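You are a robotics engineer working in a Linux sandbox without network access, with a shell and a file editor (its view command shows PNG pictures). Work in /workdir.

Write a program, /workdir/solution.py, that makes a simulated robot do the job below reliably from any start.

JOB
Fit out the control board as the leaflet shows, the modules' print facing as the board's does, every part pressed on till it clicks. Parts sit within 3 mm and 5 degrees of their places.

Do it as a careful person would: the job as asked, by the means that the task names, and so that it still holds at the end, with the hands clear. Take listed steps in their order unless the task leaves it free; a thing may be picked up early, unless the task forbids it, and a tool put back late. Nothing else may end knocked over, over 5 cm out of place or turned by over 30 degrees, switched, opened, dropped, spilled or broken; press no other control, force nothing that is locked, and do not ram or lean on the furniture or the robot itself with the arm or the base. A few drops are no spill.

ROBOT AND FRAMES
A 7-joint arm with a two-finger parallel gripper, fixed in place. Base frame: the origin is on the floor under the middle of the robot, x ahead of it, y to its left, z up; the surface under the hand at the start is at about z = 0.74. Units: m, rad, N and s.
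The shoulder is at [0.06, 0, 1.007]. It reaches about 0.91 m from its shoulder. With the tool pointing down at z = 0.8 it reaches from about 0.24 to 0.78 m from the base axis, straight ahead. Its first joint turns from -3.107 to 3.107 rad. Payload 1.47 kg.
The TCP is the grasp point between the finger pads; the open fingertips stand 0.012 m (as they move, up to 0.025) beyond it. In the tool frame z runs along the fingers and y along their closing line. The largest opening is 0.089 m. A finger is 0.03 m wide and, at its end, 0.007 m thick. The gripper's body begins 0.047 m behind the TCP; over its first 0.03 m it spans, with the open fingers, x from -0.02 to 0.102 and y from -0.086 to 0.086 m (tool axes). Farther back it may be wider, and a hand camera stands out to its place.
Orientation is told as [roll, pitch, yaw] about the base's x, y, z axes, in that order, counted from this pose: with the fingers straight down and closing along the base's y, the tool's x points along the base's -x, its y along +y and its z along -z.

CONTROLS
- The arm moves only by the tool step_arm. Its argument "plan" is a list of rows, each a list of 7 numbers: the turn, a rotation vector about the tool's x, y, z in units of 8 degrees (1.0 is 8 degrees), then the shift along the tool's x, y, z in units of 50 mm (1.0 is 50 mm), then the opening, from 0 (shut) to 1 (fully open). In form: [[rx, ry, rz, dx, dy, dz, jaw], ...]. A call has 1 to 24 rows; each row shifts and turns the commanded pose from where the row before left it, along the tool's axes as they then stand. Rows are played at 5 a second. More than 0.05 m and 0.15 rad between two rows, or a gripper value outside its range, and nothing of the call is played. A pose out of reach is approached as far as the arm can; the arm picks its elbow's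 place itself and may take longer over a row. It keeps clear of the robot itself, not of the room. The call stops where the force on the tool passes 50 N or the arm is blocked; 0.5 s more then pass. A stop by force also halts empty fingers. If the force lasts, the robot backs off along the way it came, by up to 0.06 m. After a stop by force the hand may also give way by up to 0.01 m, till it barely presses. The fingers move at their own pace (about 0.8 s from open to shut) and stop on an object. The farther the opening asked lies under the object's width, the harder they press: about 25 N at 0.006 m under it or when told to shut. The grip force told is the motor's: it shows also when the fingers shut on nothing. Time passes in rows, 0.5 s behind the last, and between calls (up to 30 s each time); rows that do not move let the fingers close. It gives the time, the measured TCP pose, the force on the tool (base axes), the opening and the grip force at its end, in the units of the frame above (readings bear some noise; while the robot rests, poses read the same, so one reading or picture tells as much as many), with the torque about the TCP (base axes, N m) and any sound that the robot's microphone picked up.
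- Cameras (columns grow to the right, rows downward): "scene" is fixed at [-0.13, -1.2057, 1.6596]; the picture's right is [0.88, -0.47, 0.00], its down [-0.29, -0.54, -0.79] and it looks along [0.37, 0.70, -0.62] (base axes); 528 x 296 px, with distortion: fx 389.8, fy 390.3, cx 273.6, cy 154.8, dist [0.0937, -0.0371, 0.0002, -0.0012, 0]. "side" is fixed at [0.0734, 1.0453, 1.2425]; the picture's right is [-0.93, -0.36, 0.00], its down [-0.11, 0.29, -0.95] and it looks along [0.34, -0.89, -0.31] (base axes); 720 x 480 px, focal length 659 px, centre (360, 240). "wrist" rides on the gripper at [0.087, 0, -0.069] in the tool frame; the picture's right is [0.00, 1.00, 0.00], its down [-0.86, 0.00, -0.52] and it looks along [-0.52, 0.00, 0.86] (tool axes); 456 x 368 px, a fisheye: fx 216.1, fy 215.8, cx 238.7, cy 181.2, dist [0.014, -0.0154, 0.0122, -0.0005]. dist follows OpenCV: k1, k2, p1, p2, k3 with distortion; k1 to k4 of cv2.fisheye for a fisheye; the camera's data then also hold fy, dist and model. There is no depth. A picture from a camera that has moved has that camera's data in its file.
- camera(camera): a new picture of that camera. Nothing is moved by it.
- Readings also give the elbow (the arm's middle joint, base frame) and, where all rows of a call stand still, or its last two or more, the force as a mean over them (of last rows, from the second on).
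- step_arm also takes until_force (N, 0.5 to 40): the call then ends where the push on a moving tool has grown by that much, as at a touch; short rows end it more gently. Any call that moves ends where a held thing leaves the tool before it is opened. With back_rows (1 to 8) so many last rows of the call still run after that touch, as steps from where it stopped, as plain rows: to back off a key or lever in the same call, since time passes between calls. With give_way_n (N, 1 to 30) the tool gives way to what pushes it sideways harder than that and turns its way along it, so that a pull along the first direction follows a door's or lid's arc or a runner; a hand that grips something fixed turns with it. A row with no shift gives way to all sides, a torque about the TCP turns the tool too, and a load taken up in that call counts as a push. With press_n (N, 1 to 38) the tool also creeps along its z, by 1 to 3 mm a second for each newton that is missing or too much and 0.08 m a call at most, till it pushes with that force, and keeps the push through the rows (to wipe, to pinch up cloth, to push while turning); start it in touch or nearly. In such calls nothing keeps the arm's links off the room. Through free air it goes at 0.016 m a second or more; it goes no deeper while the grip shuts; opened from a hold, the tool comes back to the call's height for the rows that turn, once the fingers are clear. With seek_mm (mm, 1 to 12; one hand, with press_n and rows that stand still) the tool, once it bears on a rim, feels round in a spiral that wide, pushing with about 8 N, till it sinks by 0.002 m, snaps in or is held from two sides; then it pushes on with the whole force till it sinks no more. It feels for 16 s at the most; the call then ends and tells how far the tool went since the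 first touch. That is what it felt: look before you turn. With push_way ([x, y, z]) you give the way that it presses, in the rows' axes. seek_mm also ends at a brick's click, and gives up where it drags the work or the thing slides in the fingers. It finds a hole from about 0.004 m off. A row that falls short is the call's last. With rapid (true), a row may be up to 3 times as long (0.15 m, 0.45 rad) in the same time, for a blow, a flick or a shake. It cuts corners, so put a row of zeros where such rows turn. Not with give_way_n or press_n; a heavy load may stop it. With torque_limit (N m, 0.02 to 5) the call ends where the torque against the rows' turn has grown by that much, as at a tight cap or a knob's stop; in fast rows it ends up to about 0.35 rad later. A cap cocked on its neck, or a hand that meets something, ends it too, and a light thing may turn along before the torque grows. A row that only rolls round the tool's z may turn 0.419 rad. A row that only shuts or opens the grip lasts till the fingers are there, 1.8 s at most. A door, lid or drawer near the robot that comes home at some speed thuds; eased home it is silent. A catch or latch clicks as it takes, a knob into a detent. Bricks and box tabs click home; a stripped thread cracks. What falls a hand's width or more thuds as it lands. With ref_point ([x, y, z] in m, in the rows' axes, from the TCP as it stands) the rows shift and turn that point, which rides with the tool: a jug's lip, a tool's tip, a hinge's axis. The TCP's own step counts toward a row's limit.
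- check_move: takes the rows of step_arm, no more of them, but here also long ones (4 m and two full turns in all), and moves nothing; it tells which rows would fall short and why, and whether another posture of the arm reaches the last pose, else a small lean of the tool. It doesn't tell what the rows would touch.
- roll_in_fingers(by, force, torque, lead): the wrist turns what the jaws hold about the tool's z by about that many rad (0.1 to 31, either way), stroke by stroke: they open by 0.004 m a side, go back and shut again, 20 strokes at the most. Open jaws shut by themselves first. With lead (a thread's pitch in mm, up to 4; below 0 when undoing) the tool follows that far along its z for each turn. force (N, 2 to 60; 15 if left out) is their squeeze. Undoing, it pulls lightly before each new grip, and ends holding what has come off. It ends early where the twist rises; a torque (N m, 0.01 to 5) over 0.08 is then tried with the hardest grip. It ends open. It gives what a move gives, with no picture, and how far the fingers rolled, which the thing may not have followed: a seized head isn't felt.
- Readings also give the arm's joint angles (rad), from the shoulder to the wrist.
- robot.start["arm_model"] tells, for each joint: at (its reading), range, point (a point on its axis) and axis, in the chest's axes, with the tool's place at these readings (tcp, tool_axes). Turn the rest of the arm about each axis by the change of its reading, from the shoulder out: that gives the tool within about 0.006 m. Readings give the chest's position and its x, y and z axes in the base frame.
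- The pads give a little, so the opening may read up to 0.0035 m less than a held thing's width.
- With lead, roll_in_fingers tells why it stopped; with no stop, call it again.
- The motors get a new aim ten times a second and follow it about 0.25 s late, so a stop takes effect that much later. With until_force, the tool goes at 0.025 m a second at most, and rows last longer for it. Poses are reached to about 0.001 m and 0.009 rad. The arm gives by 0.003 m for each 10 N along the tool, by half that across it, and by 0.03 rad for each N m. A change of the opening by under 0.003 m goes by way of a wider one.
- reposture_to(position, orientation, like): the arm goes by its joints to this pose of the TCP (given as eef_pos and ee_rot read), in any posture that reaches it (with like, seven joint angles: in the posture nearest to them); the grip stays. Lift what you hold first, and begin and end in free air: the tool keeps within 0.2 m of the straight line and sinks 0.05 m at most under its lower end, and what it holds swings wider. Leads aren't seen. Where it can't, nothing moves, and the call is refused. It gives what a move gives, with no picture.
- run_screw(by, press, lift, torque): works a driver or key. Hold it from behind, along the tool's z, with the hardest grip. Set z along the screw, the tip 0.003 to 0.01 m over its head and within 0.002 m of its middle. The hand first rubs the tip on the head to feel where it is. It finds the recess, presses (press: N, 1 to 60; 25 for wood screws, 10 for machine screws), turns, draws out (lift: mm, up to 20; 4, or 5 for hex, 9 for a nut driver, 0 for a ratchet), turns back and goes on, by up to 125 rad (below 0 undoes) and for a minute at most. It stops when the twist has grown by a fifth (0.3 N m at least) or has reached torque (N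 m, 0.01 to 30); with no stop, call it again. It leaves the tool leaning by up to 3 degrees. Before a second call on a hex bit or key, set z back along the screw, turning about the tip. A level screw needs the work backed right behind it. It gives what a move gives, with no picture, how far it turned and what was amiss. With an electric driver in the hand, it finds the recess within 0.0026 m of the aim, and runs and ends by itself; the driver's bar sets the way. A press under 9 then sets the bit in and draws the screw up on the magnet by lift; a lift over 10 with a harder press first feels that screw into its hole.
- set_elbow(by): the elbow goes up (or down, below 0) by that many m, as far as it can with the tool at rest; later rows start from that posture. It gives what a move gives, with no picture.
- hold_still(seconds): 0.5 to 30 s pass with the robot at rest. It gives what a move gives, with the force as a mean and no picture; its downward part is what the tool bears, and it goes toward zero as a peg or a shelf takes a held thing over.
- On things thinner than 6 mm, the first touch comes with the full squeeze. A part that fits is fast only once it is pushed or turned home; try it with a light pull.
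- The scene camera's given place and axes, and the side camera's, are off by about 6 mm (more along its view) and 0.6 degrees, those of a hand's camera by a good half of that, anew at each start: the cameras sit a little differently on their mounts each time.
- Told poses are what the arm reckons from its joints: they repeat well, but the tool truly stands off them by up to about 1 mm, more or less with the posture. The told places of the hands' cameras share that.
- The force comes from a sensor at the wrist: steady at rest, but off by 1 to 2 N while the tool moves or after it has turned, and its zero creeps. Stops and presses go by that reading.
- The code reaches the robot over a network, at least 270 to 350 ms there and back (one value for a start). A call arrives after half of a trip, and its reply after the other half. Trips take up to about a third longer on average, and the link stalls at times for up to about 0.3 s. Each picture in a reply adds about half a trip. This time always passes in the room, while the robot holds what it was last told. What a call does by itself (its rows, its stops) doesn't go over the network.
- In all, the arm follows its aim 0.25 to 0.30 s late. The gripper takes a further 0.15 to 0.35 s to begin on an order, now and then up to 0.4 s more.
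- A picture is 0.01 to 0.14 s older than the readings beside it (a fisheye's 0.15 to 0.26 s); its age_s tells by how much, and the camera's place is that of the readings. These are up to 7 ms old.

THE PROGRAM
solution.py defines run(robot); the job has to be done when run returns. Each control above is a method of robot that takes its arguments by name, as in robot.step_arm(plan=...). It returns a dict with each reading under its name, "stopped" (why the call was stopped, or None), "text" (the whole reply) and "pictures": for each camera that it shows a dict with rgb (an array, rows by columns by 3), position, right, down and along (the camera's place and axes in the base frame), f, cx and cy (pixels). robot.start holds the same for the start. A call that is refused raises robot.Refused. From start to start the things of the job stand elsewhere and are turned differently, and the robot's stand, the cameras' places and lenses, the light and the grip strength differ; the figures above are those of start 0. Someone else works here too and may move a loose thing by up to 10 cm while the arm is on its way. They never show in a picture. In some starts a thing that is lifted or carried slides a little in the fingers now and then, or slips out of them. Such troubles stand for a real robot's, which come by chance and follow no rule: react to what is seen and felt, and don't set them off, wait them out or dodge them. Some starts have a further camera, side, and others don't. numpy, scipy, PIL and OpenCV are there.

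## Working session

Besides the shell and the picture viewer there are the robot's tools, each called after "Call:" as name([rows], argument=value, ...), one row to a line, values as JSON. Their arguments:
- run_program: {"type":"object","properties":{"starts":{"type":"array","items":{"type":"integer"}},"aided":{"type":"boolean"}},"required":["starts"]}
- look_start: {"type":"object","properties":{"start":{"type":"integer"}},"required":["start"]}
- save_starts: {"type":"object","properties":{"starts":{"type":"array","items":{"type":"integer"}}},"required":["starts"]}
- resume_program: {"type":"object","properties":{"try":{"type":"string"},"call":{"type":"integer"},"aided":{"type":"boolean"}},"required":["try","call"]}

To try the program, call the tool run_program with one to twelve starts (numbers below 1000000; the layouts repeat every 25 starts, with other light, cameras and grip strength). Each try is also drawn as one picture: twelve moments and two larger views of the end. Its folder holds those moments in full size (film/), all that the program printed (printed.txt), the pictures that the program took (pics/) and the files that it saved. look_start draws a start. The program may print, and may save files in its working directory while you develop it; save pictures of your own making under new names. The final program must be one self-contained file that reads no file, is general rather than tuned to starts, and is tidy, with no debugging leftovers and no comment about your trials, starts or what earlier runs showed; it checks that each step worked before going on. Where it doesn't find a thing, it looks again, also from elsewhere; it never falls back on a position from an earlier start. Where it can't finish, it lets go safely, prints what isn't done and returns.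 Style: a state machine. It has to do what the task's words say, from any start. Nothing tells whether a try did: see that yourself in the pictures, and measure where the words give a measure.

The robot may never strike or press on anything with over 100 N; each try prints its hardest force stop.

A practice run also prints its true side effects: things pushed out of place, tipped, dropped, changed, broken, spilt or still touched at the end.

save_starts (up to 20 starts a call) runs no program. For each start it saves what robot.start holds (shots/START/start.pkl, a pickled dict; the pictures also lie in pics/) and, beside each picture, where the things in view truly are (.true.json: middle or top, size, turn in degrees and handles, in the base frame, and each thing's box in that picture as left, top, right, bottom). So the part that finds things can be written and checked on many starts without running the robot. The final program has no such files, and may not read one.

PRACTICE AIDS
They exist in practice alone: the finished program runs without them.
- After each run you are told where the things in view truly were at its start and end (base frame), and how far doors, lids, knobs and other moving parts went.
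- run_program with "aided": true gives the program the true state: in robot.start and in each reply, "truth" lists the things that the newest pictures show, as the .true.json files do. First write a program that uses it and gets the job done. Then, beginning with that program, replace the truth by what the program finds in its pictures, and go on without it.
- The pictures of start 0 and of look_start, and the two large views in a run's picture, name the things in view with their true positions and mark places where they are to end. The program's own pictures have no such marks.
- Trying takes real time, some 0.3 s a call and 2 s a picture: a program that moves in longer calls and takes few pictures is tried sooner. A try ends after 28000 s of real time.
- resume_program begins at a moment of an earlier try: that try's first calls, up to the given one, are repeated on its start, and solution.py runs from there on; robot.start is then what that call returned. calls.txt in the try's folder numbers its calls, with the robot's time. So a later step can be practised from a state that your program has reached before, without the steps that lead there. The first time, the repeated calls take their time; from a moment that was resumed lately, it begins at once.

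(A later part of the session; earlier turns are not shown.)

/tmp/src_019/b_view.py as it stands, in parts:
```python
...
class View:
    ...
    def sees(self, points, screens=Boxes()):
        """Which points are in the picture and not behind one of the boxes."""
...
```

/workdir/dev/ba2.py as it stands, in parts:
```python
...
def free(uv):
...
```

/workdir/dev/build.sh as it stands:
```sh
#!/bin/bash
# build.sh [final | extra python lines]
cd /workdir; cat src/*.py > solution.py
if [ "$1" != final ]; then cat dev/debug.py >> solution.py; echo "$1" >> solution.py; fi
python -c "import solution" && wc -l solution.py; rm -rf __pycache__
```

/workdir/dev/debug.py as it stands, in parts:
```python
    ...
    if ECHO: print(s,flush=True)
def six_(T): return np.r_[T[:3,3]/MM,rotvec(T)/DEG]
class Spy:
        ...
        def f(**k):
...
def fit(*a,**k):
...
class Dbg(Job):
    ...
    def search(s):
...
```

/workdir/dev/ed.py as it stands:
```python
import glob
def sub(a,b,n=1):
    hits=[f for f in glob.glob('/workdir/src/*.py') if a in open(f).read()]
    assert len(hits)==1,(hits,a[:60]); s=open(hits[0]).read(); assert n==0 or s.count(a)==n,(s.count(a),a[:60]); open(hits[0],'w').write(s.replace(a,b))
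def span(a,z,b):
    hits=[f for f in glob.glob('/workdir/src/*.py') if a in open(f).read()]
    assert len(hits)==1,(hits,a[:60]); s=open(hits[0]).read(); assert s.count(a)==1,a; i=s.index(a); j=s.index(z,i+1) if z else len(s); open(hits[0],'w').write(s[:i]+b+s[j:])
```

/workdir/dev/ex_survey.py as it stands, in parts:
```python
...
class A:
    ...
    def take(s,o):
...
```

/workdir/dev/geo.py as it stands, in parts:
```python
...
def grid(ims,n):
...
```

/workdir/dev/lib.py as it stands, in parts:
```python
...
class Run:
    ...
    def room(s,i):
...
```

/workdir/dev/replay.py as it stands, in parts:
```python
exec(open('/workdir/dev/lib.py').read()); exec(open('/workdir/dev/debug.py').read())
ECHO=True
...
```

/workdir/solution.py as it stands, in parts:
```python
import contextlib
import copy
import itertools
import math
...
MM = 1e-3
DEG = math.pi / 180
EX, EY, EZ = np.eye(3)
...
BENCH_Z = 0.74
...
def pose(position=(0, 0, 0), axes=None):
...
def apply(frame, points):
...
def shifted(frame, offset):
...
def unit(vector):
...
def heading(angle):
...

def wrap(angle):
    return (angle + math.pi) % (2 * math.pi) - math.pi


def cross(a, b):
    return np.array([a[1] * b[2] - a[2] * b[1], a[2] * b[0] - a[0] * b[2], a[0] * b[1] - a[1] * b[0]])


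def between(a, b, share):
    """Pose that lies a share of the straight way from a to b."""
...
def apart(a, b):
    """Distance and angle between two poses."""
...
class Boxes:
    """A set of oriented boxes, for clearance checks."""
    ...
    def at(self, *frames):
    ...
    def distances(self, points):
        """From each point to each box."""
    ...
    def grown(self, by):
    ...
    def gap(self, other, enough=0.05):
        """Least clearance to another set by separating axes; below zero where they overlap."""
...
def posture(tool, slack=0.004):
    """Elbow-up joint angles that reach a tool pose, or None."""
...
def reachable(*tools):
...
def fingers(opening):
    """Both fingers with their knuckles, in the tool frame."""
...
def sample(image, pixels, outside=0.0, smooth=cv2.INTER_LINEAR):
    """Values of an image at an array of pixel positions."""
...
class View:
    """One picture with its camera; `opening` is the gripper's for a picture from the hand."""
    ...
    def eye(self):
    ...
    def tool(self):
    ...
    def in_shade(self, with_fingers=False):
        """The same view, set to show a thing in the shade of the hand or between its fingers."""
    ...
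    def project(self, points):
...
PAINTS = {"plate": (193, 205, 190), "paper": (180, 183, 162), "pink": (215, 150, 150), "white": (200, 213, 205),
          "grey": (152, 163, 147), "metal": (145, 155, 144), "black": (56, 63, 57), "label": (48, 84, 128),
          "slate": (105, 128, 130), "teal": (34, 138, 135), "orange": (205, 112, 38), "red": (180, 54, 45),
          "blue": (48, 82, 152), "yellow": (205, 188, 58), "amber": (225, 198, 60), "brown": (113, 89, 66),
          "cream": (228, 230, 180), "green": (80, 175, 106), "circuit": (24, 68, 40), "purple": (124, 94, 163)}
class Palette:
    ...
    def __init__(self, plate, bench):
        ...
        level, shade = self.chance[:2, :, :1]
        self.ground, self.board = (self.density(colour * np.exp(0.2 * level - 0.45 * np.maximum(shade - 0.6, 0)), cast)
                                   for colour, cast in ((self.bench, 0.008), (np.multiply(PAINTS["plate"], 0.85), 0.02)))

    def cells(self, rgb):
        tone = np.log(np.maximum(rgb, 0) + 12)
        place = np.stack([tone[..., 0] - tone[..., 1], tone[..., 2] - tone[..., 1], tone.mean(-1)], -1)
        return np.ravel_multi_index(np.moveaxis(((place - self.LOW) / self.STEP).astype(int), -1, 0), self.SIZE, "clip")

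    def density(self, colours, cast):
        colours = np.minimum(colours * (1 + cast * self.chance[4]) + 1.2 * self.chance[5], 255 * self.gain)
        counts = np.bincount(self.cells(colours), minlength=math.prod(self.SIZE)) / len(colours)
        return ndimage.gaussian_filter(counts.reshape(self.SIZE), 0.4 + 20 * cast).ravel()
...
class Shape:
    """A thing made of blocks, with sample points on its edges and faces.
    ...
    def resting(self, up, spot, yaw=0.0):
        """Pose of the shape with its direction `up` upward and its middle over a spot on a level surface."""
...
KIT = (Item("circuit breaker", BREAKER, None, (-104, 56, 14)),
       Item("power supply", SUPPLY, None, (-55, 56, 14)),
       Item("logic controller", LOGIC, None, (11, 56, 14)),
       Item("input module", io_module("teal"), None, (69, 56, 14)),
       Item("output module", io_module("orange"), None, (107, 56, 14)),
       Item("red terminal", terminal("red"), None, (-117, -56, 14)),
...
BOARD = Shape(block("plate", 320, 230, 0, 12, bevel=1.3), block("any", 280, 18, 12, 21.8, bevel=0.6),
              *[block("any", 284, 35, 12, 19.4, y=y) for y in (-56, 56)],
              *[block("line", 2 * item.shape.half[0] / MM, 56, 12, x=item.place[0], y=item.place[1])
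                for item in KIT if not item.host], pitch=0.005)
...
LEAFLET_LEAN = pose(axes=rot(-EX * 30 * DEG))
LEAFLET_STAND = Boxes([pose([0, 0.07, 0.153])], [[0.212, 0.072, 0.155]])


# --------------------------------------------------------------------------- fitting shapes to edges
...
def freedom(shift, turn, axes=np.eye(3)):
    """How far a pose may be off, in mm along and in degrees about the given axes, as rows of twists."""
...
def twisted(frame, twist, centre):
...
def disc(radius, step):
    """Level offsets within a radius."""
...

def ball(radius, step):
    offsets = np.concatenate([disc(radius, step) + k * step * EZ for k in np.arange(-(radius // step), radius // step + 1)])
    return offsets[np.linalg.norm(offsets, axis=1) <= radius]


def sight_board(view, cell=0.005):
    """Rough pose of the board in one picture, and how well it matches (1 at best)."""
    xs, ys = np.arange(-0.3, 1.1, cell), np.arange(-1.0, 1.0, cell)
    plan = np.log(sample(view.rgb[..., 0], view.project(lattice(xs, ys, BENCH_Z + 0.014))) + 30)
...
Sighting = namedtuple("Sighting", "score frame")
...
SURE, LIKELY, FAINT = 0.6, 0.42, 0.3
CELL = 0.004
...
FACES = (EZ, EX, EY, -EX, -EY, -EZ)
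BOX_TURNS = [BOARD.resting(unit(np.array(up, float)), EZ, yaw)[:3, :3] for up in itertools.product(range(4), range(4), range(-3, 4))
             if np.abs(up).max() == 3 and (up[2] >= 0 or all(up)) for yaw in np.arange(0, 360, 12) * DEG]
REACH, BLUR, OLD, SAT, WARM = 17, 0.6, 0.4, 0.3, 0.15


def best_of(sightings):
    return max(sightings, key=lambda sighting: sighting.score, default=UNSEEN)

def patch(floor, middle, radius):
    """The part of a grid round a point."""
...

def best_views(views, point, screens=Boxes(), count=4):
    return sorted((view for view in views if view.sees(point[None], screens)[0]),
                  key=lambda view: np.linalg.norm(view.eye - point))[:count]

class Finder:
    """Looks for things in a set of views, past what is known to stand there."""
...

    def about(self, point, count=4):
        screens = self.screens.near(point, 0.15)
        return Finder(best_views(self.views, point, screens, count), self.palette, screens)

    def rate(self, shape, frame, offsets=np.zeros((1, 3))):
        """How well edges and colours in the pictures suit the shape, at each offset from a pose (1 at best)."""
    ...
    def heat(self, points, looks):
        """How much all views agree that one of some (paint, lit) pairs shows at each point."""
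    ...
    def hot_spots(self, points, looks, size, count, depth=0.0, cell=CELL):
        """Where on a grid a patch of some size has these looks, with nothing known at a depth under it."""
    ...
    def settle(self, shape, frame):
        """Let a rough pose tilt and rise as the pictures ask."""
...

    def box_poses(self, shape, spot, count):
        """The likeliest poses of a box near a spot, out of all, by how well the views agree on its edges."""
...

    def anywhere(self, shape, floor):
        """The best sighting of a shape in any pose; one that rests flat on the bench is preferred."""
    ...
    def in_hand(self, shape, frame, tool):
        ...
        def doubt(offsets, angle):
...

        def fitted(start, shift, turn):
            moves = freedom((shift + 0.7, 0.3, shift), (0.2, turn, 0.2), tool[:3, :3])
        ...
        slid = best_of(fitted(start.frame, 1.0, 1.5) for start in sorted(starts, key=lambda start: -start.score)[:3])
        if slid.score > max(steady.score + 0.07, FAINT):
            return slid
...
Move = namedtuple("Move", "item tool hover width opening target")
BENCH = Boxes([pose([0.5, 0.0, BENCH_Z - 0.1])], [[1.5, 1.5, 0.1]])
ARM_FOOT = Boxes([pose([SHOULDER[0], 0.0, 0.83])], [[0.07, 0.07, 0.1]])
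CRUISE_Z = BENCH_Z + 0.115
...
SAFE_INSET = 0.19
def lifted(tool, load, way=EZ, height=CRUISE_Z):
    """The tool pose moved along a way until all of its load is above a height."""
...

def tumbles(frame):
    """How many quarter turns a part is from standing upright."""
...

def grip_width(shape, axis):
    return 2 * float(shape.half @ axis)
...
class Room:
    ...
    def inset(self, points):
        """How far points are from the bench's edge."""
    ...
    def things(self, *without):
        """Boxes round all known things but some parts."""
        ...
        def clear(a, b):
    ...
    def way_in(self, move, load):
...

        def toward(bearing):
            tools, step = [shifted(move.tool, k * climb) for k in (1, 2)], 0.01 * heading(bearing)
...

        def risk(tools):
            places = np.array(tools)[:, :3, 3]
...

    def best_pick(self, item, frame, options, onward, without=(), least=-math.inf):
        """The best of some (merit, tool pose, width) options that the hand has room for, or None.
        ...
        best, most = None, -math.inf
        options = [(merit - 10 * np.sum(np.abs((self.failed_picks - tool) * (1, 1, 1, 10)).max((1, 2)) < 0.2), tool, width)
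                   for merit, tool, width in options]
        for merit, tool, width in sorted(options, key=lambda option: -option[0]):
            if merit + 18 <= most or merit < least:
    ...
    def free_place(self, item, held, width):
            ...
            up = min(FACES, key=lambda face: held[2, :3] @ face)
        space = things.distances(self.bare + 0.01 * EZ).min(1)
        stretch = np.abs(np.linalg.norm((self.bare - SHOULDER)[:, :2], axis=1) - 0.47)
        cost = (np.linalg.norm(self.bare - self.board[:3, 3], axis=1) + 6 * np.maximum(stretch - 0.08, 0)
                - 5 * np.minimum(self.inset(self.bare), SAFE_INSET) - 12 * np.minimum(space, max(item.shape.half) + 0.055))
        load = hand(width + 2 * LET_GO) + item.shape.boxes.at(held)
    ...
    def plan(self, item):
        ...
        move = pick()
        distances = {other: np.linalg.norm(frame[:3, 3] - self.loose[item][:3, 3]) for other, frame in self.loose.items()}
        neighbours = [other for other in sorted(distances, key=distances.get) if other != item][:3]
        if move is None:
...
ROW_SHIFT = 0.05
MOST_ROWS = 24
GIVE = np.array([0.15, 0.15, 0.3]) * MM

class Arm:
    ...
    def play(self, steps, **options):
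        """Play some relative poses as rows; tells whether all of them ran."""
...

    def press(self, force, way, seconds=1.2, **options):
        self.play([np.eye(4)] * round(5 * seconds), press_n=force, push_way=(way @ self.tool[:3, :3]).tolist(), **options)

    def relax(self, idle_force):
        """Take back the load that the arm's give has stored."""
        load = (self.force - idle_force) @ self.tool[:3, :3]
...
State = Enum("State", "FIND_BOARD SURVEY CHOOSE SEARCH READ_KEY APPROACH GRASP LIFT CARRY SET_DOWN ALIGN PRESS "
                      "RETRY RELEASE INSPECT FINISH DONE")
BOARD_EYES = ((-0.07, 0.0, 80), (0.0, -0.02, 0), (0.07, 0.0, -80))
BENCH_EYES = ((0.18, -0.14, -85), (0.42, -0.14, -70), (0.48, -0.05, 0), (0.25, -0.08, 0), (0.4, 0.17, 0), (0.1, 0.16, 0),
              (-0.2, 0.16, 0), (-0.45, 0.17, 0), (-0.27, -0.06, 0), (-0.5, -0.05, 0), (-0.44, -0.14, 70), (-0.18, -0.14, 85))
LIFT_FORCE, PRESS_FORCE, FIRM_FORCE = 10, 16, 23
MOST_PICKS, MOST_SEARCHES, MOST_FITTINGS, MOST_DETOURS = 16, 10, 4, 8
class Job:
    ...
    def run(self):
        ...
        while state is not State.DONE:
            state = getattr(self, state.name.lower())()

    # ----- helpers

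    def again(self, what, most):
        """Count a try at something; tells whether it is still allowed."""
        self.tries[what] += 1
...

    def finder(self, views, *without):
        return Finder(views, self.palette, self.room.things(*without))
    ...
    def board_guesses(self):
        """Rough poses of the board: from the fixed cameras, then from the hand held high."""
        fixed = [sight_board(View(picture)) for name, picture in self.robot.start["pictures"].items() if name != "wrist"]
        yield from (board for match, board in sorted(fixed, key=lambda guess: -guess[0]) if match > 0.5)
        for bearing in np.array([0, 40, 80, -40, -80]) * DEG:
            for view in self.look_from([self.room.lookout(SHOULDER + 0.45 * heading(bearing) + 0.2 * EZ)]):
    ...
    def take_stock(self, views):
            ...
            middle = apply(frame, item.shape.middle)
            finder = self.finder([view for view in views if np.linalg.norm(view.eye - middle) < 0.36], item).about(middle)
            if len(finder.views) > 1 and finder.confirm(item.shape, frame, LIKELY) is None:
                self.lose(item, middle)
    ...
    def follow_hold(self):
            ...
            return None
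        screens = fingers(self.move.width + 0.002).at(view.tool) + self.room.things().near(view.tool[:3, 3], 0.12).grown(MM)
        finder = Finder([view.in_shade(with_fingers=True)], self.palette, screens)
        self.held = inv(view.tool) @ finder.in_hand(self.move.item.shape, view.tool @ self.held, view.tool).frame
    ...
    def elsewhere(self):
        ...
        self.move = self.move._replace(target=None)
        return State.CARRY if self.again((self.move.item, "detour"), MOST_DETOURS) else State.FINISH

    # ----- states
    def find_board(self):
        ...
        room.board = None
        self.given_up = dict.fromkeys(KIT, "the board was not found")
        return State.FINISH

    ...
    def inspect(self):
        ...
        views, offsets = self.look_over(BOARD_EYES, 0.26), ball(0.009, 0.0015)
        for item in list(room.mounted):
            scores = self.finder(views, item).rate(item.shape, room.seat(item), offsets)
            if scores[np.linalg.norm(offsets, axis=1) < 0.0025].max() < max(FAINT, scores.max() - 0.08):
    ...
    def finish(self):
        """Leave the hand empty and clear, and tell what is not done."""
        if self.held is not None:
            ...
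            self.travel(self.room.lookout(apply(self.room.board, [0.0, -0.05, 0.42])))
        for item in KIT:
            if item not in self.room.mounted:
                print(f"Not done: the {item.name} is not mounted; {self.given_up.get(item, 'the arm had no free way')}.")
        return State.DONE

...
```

```bash
cd /workdir/dev; cat > e.py <<'EOF'
from ed import *
sub('import contextlib\nimport copy\n', '''"""Fits out the control board: twelve modules on its two rails, then six plug-in parts on the modules.

The hand's camera finds the board and the parts by matching box models of them to edges and colours. Each part is
gripped from above (after a regrip on the bench if it lies badly), measured in the fingers, lowered to its seat and
pressed until it clicks. A part that has been moved or has slipped is looked for again. `Job` is the state machine.
"""

import contextlib
import copy
''')
span('def wrap(angle)', 'def cross(a, b)', '')
span('def tumbles(frame)', 'def grip_width', '')
# palette
span('        self.ground, self.board = (self.density', '    def cells(self', '''        light = np.exp(0.2 * level - 0.45 * np.maximum(shade - 0.6, 0))
        self.ground = self.density(self.bench * light, 0.008)
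        self.board = self.density(np.multiply(PAINTS["plate"], 0.85) * light, 0.02)

''')
sub('''    def cells(self, rgb):
''', '''    def cells(self, rgb):
        """The cell of each colour in a grid of two hues and a brightness."""
''')
sub('''    def density(self, colours, cast):
''', '''    def density(self, colours, cast):
        """The share of some colours that falls into each cell, given the camera's noise and some colour cast."""
''')
span('def ball(radius, step)', 'def sight_board', '''def ball(radius, step):
    """Offsets in space within a radius."""
    levels = np.arange(-(radius // step), radius // step + 1)
    offsets = np.concatenate([disc(radius, step) + level * step * EZ for level in levels])
    return offsets[np.linalg.norm(offsets, axis=1) <= radius]


''')
# finder
span('BOX_TURNS = [', 'def best_of', '''BOX_TURNS = [BOARD.resting(unit(np.array(up, float)), EZ, yaw)[:3, :3]
             for up in itertools.product(range(4), range(4), range(-3, 4))
             if np.abs(up).max() == 3 and (up[2] >= 0 or all(up)) for yaw in np.arange(0, 360, 12) * DEG]


''')
span('    def box_poses(self', '    def anywhere(self', '''    def edge_field(self, space, spot, cell):
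        """At points round a spot, flat 3 x 3 forms that tell how well the views agree on an edge in any direction."""
        field, weight = 0, 1
        for view in self.views:
            x, y = (view.project(spot + np.eye(3) * MM) - view.project(spot)).T
            forms = np.float32([np.outer(y, y) - np.outer(x, x), -2 * np.outer(x, y)] / (x @ x)).reshape(2, 9)
            grain = cv2.GaussianBlur(view.grain, (0, 0), 0.6 * cell / MM * np.linalg.norm(x))
            trust = view.open * np.where(view.compared, 0.4 + 0.6 * view.changed, 1)
            grain *= (trust / (np.linalg.norm(grain, axis=2) + 0.3))[..., None]
            pixels = view.project(space)
            field, weight = field + sample(grain, pixels) @ forms, weight + sample(view.open, pixels)
        field /= weight[:, None]
        solid = self.screens.grown(-0.003).near(spot, np.max(space - spot)) + BENCH
        field[solid.distances(space + 0.003 * EZ).min(1) == 0] = -0.5 * np.eye(3).ravel()
        return field

    def box_poses(self, shape, spot, count=20, cells=17):
        """The likeliest poses of a shape's body, out of all turns and all places within some cells of a spot."""
        box = shape.body
        cell = 0.001 + 0.05 * max(box.half)
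        lowest = BENCH_Z + min(box.half)
        spot = np.r_[spot[:2], max(spot[2], lowest + 10 * cell)]
        reach = cells + int(np.linalg.norm(box.half) / cell) + 1
        steps = np.indices([2 * reach + 1] * 3).reshape(3, -1).T - reach
        space, strides = spot + steps * cell, (2 * reach + 1) ** np.array([2, 1, 0])
        field = self.edge_field(space, spot, cell)
        middles = np.flatnonzero((np.abs(steps).max(1) <= cells) & (space[:, 2] > lowest - cell))
        warmth = self.heat(space[middles], shape.looks) ** 0.15
        middles, warmth = (column[warmth >= np.median(warmth)] for column in (middles, warmth))
        points, along, n1, n2 = Shape(box._replace(middle=np.zeros(3)), pitch=3 * cell).edges[:4]
        eyes = np.array([view.eye - spot for view in self.views])
        sightings = []
        for axes in BOX_TURNS:
            shows = np.mean((n1 @ axes.T @ eyes.T > 0) | (n2 @ axes.T @ eyes.T > 0), 1).astype(np.float32)
            support = np.float32([np.outer(axis, axis).ravel() for axis in axes.T]) @ field.T
            shifts = (points @ axes.T / cell).round().astype(int) @ strides + along.argmax(1) * len(space)
            edges = sum(share * support.take(middles + shift) for share, shift in zip(shows, shifts) if share > 0.2)
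            scores = warmth * edges / np.linalg.norm(shows)
            sightings.append(Sighting(scores.max(), pose(space[middles[scores.argmax()]], axes)))
        return best_frames(sightings, count)

    def tumbled_at(self, shape, spot):
        """Sightings of a shape that lies any way near a spot: its body is found first, then which side is up."""
        frames = [box @ pose(axes=turn) @ pose(-shape.body.middle) for box in self.box_poses(shape, spot)
                  for turn in Rotation.create_group("D2").as_matrix()]
        rough = best_of(self.settle(shape, frame) for frame in self.search(shape, frames, ball(0.004, 0.002), 4))
        frames = [rough.frame @ twisted(np.eye(4), np.r_[0, 0, 0, turn], shape.middle)
                  for turn in Rotation.create_group("O").as_rotvec()]
        return [rough] + [self.settle(shape, frame) for frame in self.search(shape, frames, ball(0.0075, 0.0025), 4)]

    def tumbled(self, shape, floor, count=4):
        """Sightings of a shape that lies any way, also on or against other things, over a level grid."""
        space = floor[::2, ::2, None] + np.arange(min(shape.half), 0.09 + min(shape.half), 2 * CELL)[:, None] * EZ
        sightings = []
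        for spot in self.hot_spots(space, shape.looks, np.mean(shape.half), count, cell=2 * CELL):
            close = self.about(spot + 0.005 * EZ, 6)
            if close.views and best_of(sightings).score <= SURE:
                sightings += close.tumbled_at(shape, spot)
        return sightings

''')
sub('''def patch(floor, middle, radius):''', '''def best_frames(sightings, count):
    return [sighting.frame for sighting in sorted(sightings, key=lambda sighting: -sighting.score)[:count]]


def patch(floor, middle, radius):''')
sub('''def best_views(views, point, screens=Boxes(), count=4):
''', '''def best_views(views, point, screens=Boxes(), count=4):
    """The nearest few views that show a point."""
''')
sub('''    def about(self, point, count=4):
''', '''    def about(self, point, count=4):
        """A finder with only the views and the known things that matter near a point."""
''')
span('        def fitted(start, shift, turn):', '        if slid.score > max(steady', '''        def fitted(guess, shift, turn):
            moves = freedom((shift + 0.7, 0.3, shift), (0.2, turn, 0.2), tool[:3, :3])
            seen = fit(shape, guess, self.views, moves, self.screens, radii=(2.5, 2, 1.4, 1))[0]
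            slide = apply(seen, shape.middle) - middle
            return Sighting(self.rate(shape, seen)[0] - doubt(slide, apart(frame, seen)[1]), seen)

        offsets, guesses = disc(0.018, 0.001)[:, :2] @ tool[:3, [0, 2]].T, []
        for angle in np.arange(-30, 31, 3) * DEG:
            turned = twisted(frame, np.r_[0, 0, 0, tool[:3, 1] * angle], middle)
            near = offsets[doubt(offsets, angle) < 0.25]
            scores = self.rate(shape, turned, near) - doubt(near, angle)
            guesses.append(Sighting(scores.max(), shifted(turned, near[scores.argmax()])))
        steady = fitted(frame, 0.3, 0.3)
        slid = best_of(fitted(guess, 1.0, 1.5) for guess in best_frames(guesses, 3))
''')
# room
sub('BENCH = Boxes([pose([0.5, 0.0, BENCH_Z - 0.1])], [[1.5, 1.5, 0.1]])\n', '')
sub('[[0.212, 0.072, 0.155]])\n', '[[0.212, 0.072, 0.155]])\nBENCH = Boxes([pose([0.5, 0.0, BENCH_Z - 0.1])], [[1.5, 1.5, 0.1]])\n')
span('        def toward(bearing):', '        def risk(tools):', '''        def free(tool):
            top = lifted(tool, load, climb)
            swept = load.at(shifted(tool, -2 * climb), between(tool, top, 0.4), top)
            return (reachable(move.tool, tool, top) and swept.gap(things, 0.01) > 0.006
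                    and np.ptp([posture(stop) for stop in (move.tool, tool, top)], axis=0).max() < 0.9)

        def toward(bearing):
            tools = [shifted(move.tool, k * climb) for k in (1, 2)]
            while tools[-1][2, 3] < move.hover[2, 3] - 0.001:
                ahead = shifted(tools[-1], 0.01 * heading(bearing))
                safer = self.inset(tools[-1][:3, 3]) < min(SAFE_INSET, self.inset(ahead[:3, 3]))
                tools.append(ahead if safer and free(ahead) else shifted(tools[-1], climb))
            return tools

''')
span('        options = [(merit - 10 * np.sum', '        for merit, tool, width in sorted(options', '''        options = [(merit - 10 * self.failures_at(tool), tool, width) for merit, tool, width in options]
''')
sub('''    def best_pick(self, item''', '''    def failures_at(self, tool):
        """How many picks with about this tool pose have not worked."""
        return np.sum(np.abs((self.failed_picks - tool) * (1, 1, 1, 10)).max((1, 2)) < 0.2)

    def best_pick(self, item''')
sub('''        space = things.distances(self.bare + 0.01 * EZ).min(1)
''', '''        space = np.minimum(things.distances(self.bare + 0.01 * EZ).min(1), max(item.shape.half) + 0.055)
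''')
sub(' - 12 * np.minimum(space, max(item.shape.half) + 0.055))', ' - 12 * space)')
span('        distances = {other: np.linalg.norm', '        neighbours = [', '''        distances = {other: apart(frame, self.loose[item])[0] for other, frame in self.loose.items()}
''')
# arm
span('    def press(self, force, way', '    def relax(self', '''    def press(self, force, way, seconds=1.2, **options):
        push_way = (way @ self.tool[:3, :3]).tolist()
        self.play([np.eye(4)] * round(ROWS_A_SECOND * seconds), press_n=force, push_way=push_way, **options)

''')
sub('MOST_ROWS = 24\n', 'ROWS_A_SECOND = 5\nMOST_ROWS = 24\n')
# job
span('BOARD_EYES = (', 'LIFT_FORCE, PRESS', '''# Places for the hand's camera: x and y in the board's frame, and its turn from facing outward in degrees.
BOARD_EYES = ((-0.07, 0.0, 80), (0.0, -0.02, 0), (0.07, 0.0, -80))
BENCH_EYES = ((0.18, -0.14, -85), (0.42, -0.14, -70), (0.48, -0.05, 0), (0.25, -0.08, 0),
              (0.4, 0.17, 0), (0.1, 0.16, 0), (-0.2, 0.16, 0), (-0.45, 0.17, 0),
              (-0.27, -0.06, 0), (-0.5, -0.05, 0), (-0.44, -0.14, 70), (-0.18, -0.14, 85))
''')
sub('"RETRY RELEASE INSPECT FINISH DONE")', '"RETRY RELEASE INSPECT FINISH REPORT DONE")')
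span('        fixed = [sight_board(View', '        for bearing in', '''        fixed = [View(picture) for name, picture in self.robot.start["pictures"].items() if name != "wrist"]
        guesses = sorted(map(sight_board, fixed), key=lambda guess: -guess[0])
        yield from (board for match, board in guesses if match > 0.5)
''')
span('            finder = self.finder([view for view in views if', '            if len(finder.views) > 1', '''            close = [view for view in views if np.linalg.norm(view.eye - middle) < 0.36]
            finder = self.finder(close, item).about(middle)
''')
span('        screens = fingers(self.move.width + 0.002)', '        finder = Finder([view.in_shade(with', '''        nearby = self.room.things().near(view.tool[:3, 3], 0.12).grown(MM)
        screens = fingers(self.move.width + 0.002).at(view.tool) + nearby
''')
sub('''            state = getattr(self, state.name.lower())()
''', '''            try:
                state = getattr(self, state.name.lower())()
            except self.robot.Refused as refusal:
                self.give_up(f"the robot refused a move ({refusal})")
                state = State.REPORT if state is State.FINISH else State.FINISH
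''')
sub('''    def finder(self, views, *without):''', '''    def give_up(self, reason):
        """Note why the parts that are still to do stay undone."""
        self.given_up = {**dict.fromkeys(KIT, reason), **self.given_up}

    def finder(self, views, *without):''')
sub('''        self.given_up = dict.fromkeys(KIT, "the board was not found")
''', '''        self.give_up("the board was not found")
''')
sub('''        return State.CARRY if self.again((self.move.item, "detour"), MOST_DETOURS) else State.FINISH
''', '''        if self.again((self.move.item, "detour"), MOST_DETOURS):
            return State.CARRY
        self.give_up(f"there was no free way for the {self.move.item.name}")
        return State.FINISH
''')
sub('        for item in list(room.mounted):\n', '        for item in list(room.mounted) if views else ():\n')
sub('''"""Leave the hand empty and clear, and tell what is not done."""''', '''"""Leave the hand empty and clear."""''')
span('''        for item in KIT:
            if item not in self.room.mounted:''', '        return State.DONE', '''        return State.REPORT

    def report(self):
        """Tell what is not done."""
        undone = [item for item in KIT if item not in self.room.mounted]
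        for item in undone:
            print(f"Not done: the {item.name} is not mounted; {self.given_up[item]}.")
        if not undone:
            print(f"All {len(KIT)} parts have clicked home.")
''')
EOF
python e.py; cd ..; awk 'length>120{print FILENAME":"FNR": "length}' src/*.py
python - <<'EOF'
s=open('/workdir/dev/debug.py').read()
if 'def wrap' not in s:
    s=s.replace("def six_(T)","def wrap(a): return (a+math.pi)%(2*math.pi)-math.pi\ndef tumbles(f): return round(math.acos(np.clip(f[2,2],-1,1))/(math.pi/2))\ndef six_(T)")
    open('/workdir/dev/debug.py','w').write(s)
EOF
cat dev/lib.py | head -30; cat dev/replay.py; dev/build.sh final
python - <<'EOF'
import ast,re,collections
s=open('/workdir/solution.py').read(); t=ast.parse(s)
words=collections.Counter()
for n in ast.walk(t):
    if isinstance(n,ast.Name) and isinstance(n.ctx,ast.Load): words[n.id]+=1
    if isinstance(n,ast.Attribute) and isinstance(n.ctx,ast.Load): words[n.attr]+=1
for n in ast.walk(t):
    if isinstance(n,(ast.FunctionDef,ast.ClassDef)) and not words[n.name] and not words[n.name.upper()]: print('unused def',n.name)
    if isinstance(n,ast.Name) and isinstance(n.ctx,ast.Store) and not words[n.id] and n.id!='_': print('unused name',n.id)
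    if isinstance(n,ast.Attribute) and isinstance(n.ctx,ast.Store) and not words[n.attr]: print('unused attr',n.attr)
    if isinstance(n,(ast.Import,ast.ImportFrom)):
        for a in n.names:
            if not words[a.asname or a.name]: print('unused import',a.name)
    if isinstance(n,ast.FunctionDef):
        used={m.id for m in ast.walk(n) if isinstance(m,ast.Name) and isinstance(m.ctx,ast.Load)}
        for a in n.args.args:
            if a.arg not in used and a.arg not in('self','_'): print('unused arg',n.name,a.arg)
        for m in ast.walk(n):
            if isinstance(m,ast.Name) and isinstance(m.ctx,ast.Store) and m.id not in used and m.id!='_': print('unused local',n.name,m.id)
EOF
```

```text
import glob,sys,time,os
for f in sorted(glob.glob('/workdir/src/*.py')): exec(compile(open(f).read(),f,'exec'))
sys.path.insert(0,'/workdir/dev')
from geo import save,grid,truth,pickle
np.set_printoptions(suppress=True,precision=2,linewidth=200)
def crop(view,centre,w,n=340,pts=(),gamma=.7,cols=((255,0,255),(0,255,255),(255,255,0))):
    d=unit(centre-view.eye); ex=unit(np.cross(d,-view.frame[:3,1])); ex=-ex if ex@view.frame[:3,0]<0 else ex; ey=np.cross(d,ex)
    s=(np.arange(n)+.5)/n*w-w/2
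    im=sample(view.rgb,view.project(centre+s[None,:,None]*ex+s[:,None,None]*ey),smooth=cv2.INTER_CUBIC)
    im=np.ascontiguousarray((255*(np.clip(im,0,255)/255)**gamma).astype(np.uint8))
    for P,c in zip(pts,cols):
        r=P-view.eye; Q=r*(np.linalg.norm(centre-view.eye)/(r@d))[:,None]
        for u,v in zip((Q@ex+w/2)/w*n-.5,(Q@ey+w/2)/w*n-.5):
            if 0<=u<n and 0<=v<n: cv2.circle(im,(int(round(u)),int(round(v))),1,c,-1)
    return im
def over(view,pts,k=2,cols=((255,0,255),(0,255,255),(255,255,0))):
    im=cv2.resize(view.rgb*(0.7+0.3*view.open[...,None])+25*(1-view.open[...,None])*np.array([0,0,1.]),None,fx=k,fy=k,interpolation=cv2.INTER_CUBIC); im=np.clip(im,0,255).astype(np.uint8)
    for i,P in enumerate(pts):
        for u,v in (view.project(P)+.5)*k-.5:
            if 0<=u<im.shape[1]-1 and 0<=v<im.shape[0]-1: im[int(round(v)),int(round(u))]=cols[i%len(cols)]
    return im
def six(T): return np.r_[T[:3,3]/MM,rotvec(T)/DEG]
SURV={int(f.split('start')[1].split('/')[0]):f for f in glob.glob('/workdir/runs/00[789]_*/log.pkl')}
def survey(st):
    B,C,Fs=pickle.load(open('/workdir/dev/cal.pkl','rb'))[st]
    V=[View(e['pic'],e['width'],C) for e in pickle.load(open(SURV[st],'rb'))]
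    P=apply(B,lattice(np.arange(-.14,.14,.005),[-.108,-.02,.02],.012).reshape(-1,3))
    Q=lattice(np.arange(-.3,.3,.008),np.arange(-.15,.15,.008)).reshape(-1,3); Q=apply(B,Q[(abs(Q[:,0])>.175)|(abs(Q[:,1])>.13)])
    w,b=[np.median(np.concatenate([sample(v.rgb,v.project(X[v.sees(X)])) for v in V]),0) for X in (P,Q)]
    return V,B,Fs,Palette(w,b)
exec(open('/workdir/dev/lib.py').read()); exec(open('/workdir/dev/debug.py').read())
ECHO=True
R,_=pickle.load(open(glob.glob('/workdir/runs/%s/calls.pkl'%sys.argv[1])[0],'rb'))
class Rep:
    class Refused(Exception): pass
    start=R[0][2]; i=0
    def __getattr__(s,n):
        def f(**k):
            s.i+=1; m,_,o=R[s.i]; assert m==n,(s.i,m,n)
            if isinstance(o,str): raise s.Refused(o)
            return o
        return f
run(Rep())
1797 solution.py
unused def __init__
unused def __add__
unused def __init__
unused def __init__
unused def __init__
unused def __init__
unused def __init__
unused def __init__
unused def __init__
```

```bash
cd /workdir/dev; export OMP_NUM_THREADS=1; grep -q "def wrap" lib.py || echo "def wrap(a): return (a+math.pi)%(2*math.pi)-math.pi" >> lib.py
(timeout 500 python replay.py '019_start113' > /tmp/rep.txt 2>&1; tail -5 /tmp/rep.txt; grep anywhere /tmp/rep.txt | head; echo; grep anywhere ../runs/019_start113/log.txt | head) &
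(HARD=1 timeout 500 python t_cs.py '017s7*' 2>&1 | tail -15); wait
```

```text
#560 1296s INSPECT 
#566 1305s FINISH 
#567 1309s REPORT 
All 18 parts have clicked home.
mounted 18 clock 1309.0 real 139 {'SURVEY': 1, 'APPROACH': 27, 'SET_DOWN': 8, 'SEARCH': 5}
    anywhere input plug 0.74 (array([398. , 308.3, 747. ]), 'up', array([-1.,  0.,  0.]))
    anywhere input plug 0.84 (array([400.4, 320.8, 740. ]), 'up', array([0., 0., 1.]))
    anywhere relay K1 0.24 (array([522.6, 104.7, 775. ]), 'up', array([0., 0., 1.]))
    anywhere relay K1 0.68 (array([604.6,  76.1, 773.2]), 'up', array([-1., -0.,  0.]))
    anywhere relay K1 0.74 (array([415.8, 334.1, 752. ]), 'up', array([-1.,  0.,  0.]))
    anywhere relay K1 0.76 (array([401.2, 318.4, 740. ]), 'up', array([0., 0., 1.]))

    anywhere input plug 0.74 (array([398. , 308.3, 747. ]), 'up', array([-1.,  0.,  0.]))
    anywhere input plug 0.84 (array([400.4, 320.8, 740. ]), 'up', array([0., 0., 1.]))
    anywhere relay K1 0.24 (array([522.6, 104.7, 775. ]), 'up', array([0., 0., 1.]))
    anywhere relay K1 0.68 (array([604.6,  76.1, 773.2]), 'up', array([-1., -0.,  0.]))
    anywhere relay K1 0.74 (array([415.8, 334.1, 752. ]), 'up', array([-1.,  0.,  0.]))
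    anywhere relay K1 0.76 (array([401.2, 318.4, 740. ]), 'up', array([0., 0., 1.]))
Counter({'ok': 10, 'far': 5, 'easy': 2})
```

```bash
cd /workdir/dev; export OMP_NUM_THREADS=1; ls ../runs | sed 's/_start.*//' | uniq -c | tr '\n' ' '; ls ../shots | tr '\n' ' '; df -h /workdir | tail -1; du -sh ../runs; python - <<'EOF'
import glob
print(sorted({int(f.split('start')[1].split('/')[0])%25 for f in glob.glob('/workdir/runs/*/calls.pkl')}))
EOF
```

```text
      1 003       1 004       1 005       1 006       4 007      12 008       9 009       4 010       1 011       4 012       1 013       8 014       4 015       2 016       4 017       4 018      10 019 0 1 10 11 12 13 14 15 16 17 18 19 2 20 21 22 23 24 3 4 5 6 7 8 9 /dev/vda        252G  9.0G   73G  11% /
6.3G	../runs
[0, 1, 2, 4, 5, 6, 7, 8, 9, 10, 11, 12, 13, 14, 15, 16, 17, 18, 19, 20, 21, 22, 23, 24]
```

```bash
cd /workdir/dev; export OMP_NUM_THREADS=1; cat > t_lf.py <<'EOF'
exec(open('/workdir/dev/lib.py').read())
runs={}
for f in sorted(glob.glob('/workdir/runs/01[0-9]*/calls.pkl')): runs[int(f.split('start')[1].split('/')[0])%25]=f
tiles=[]
for k,f in sorted(runs.items()):
    D=pickle.load(open(f,'rb'))
    if not isinstance(D,tuple): print('skip',f); continue
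    R,S=D; s=S[max(S)]
    V=[View(c[2]['pictures']['wrist'],.0888,s['C']) for c in R[:45] if c[0]=='camera']
    L=s['leaflet']; xs=np.linspace(-.21,.21,330); zs=np.linspace(.305,.006,235)
    P=apply(L,np.stack(np.broadcast_arrays(xs[None],-.001,zs[:,None]),-1))
    v=max(V,key=lambda v:v.sees(P[::20,::20].reshape(-1,3)).mean()**3*cv2.contourArea(v.project(P[[0,0,-1,-1],[0,-1,-1,0]]).astype(np.float32)))
    im=np.ascontiguousarray(np.clip(sample(v.rgb,v.project(P),smooth=cv2.INTER_CUBIC),0,255).astype(np.uint8))
    cv2.putText(im,str(k),(4,16),0,.6,(255,0,0),2); tiles.append(im); del R,S,D
while len(tiles)%5: tiles.append(tiles[0]*0)
cv2.imwrite('/tmp/leaflets.png',np.vstack([np.hstack(tiles[i:i+5]) for i in range(0,len(tiles),5)])[...,::-1])
EOF
python t_lf.py
```

```text
(no output)
```

View /tmp/leaflets.png

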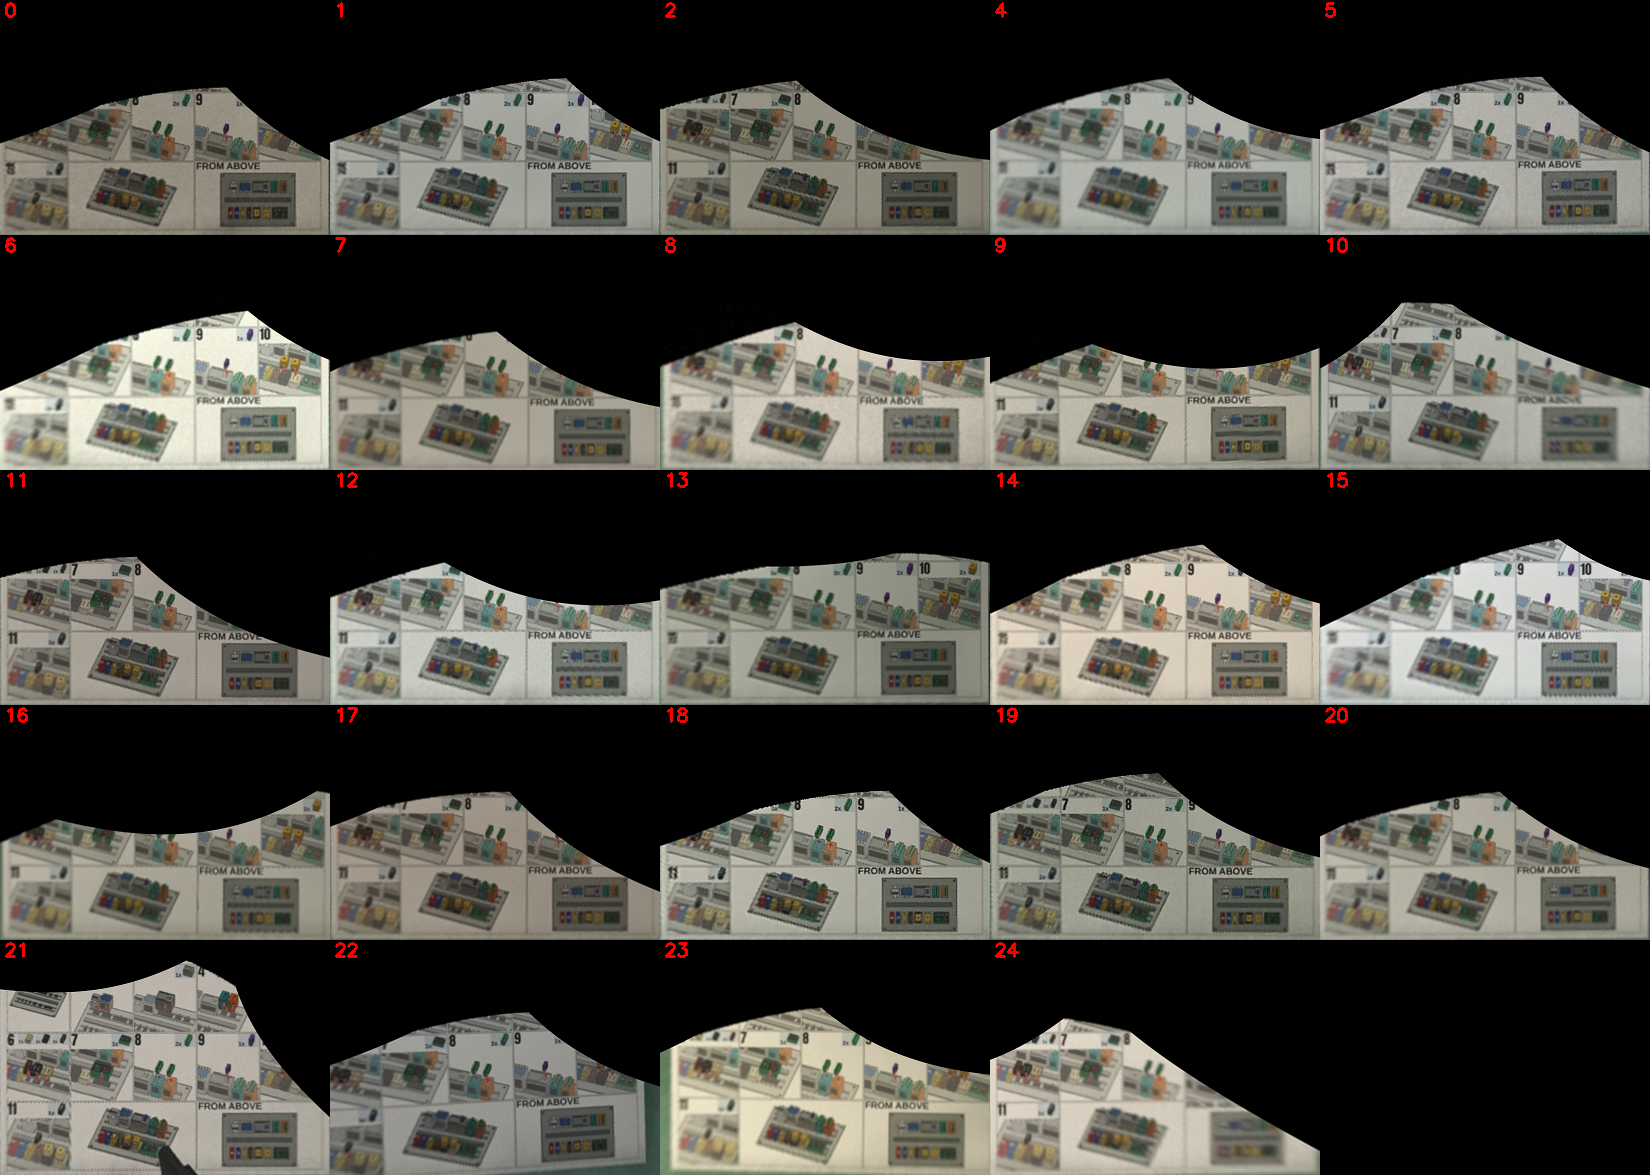

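```bash
cd /workdir; dev/build.sh final; cp -r src /tmp/src_020; md5sum solution.py; tail -25 solution.py
```

```text
1797 solution.py
e8d1b71a5bd5ca85fdf7adb114e145ff  solution.py
                room.mounted.remove(item)
                self.lose(item, room.seat(item)[:3, 3])
        return State.CHOOSE if self.missing() else State.FINISH

    def finish(self):
        """Leave the hand empty and clear."""
        if self.held is not None:
            self.arm.feel(shifted(self.arm.tool, (BENCH_Z - self.load().at(self.arm.tool).lowest()) * EZ), force=3.0)
            self.let_go(LET_GO)
        if self.room.board is not None:
            self.travel(self.room.lookout(apply(self.room.board, [0.0, -0.05, 0.42])))
        return State.REPORT

    def report(self):
        """Tell what is not done."""
        undone = [item for item in KIT if item not in self.room.mounted]
        for item in undone:
            print(f"Not done: the {item.name} is not mounted; {self.given_up[item]}.")
        if not undone:
            print(f"All {len(KIT)} parts have clicked home.")
        return State.DONE


def run(robot):
    Job(robot).run()
```

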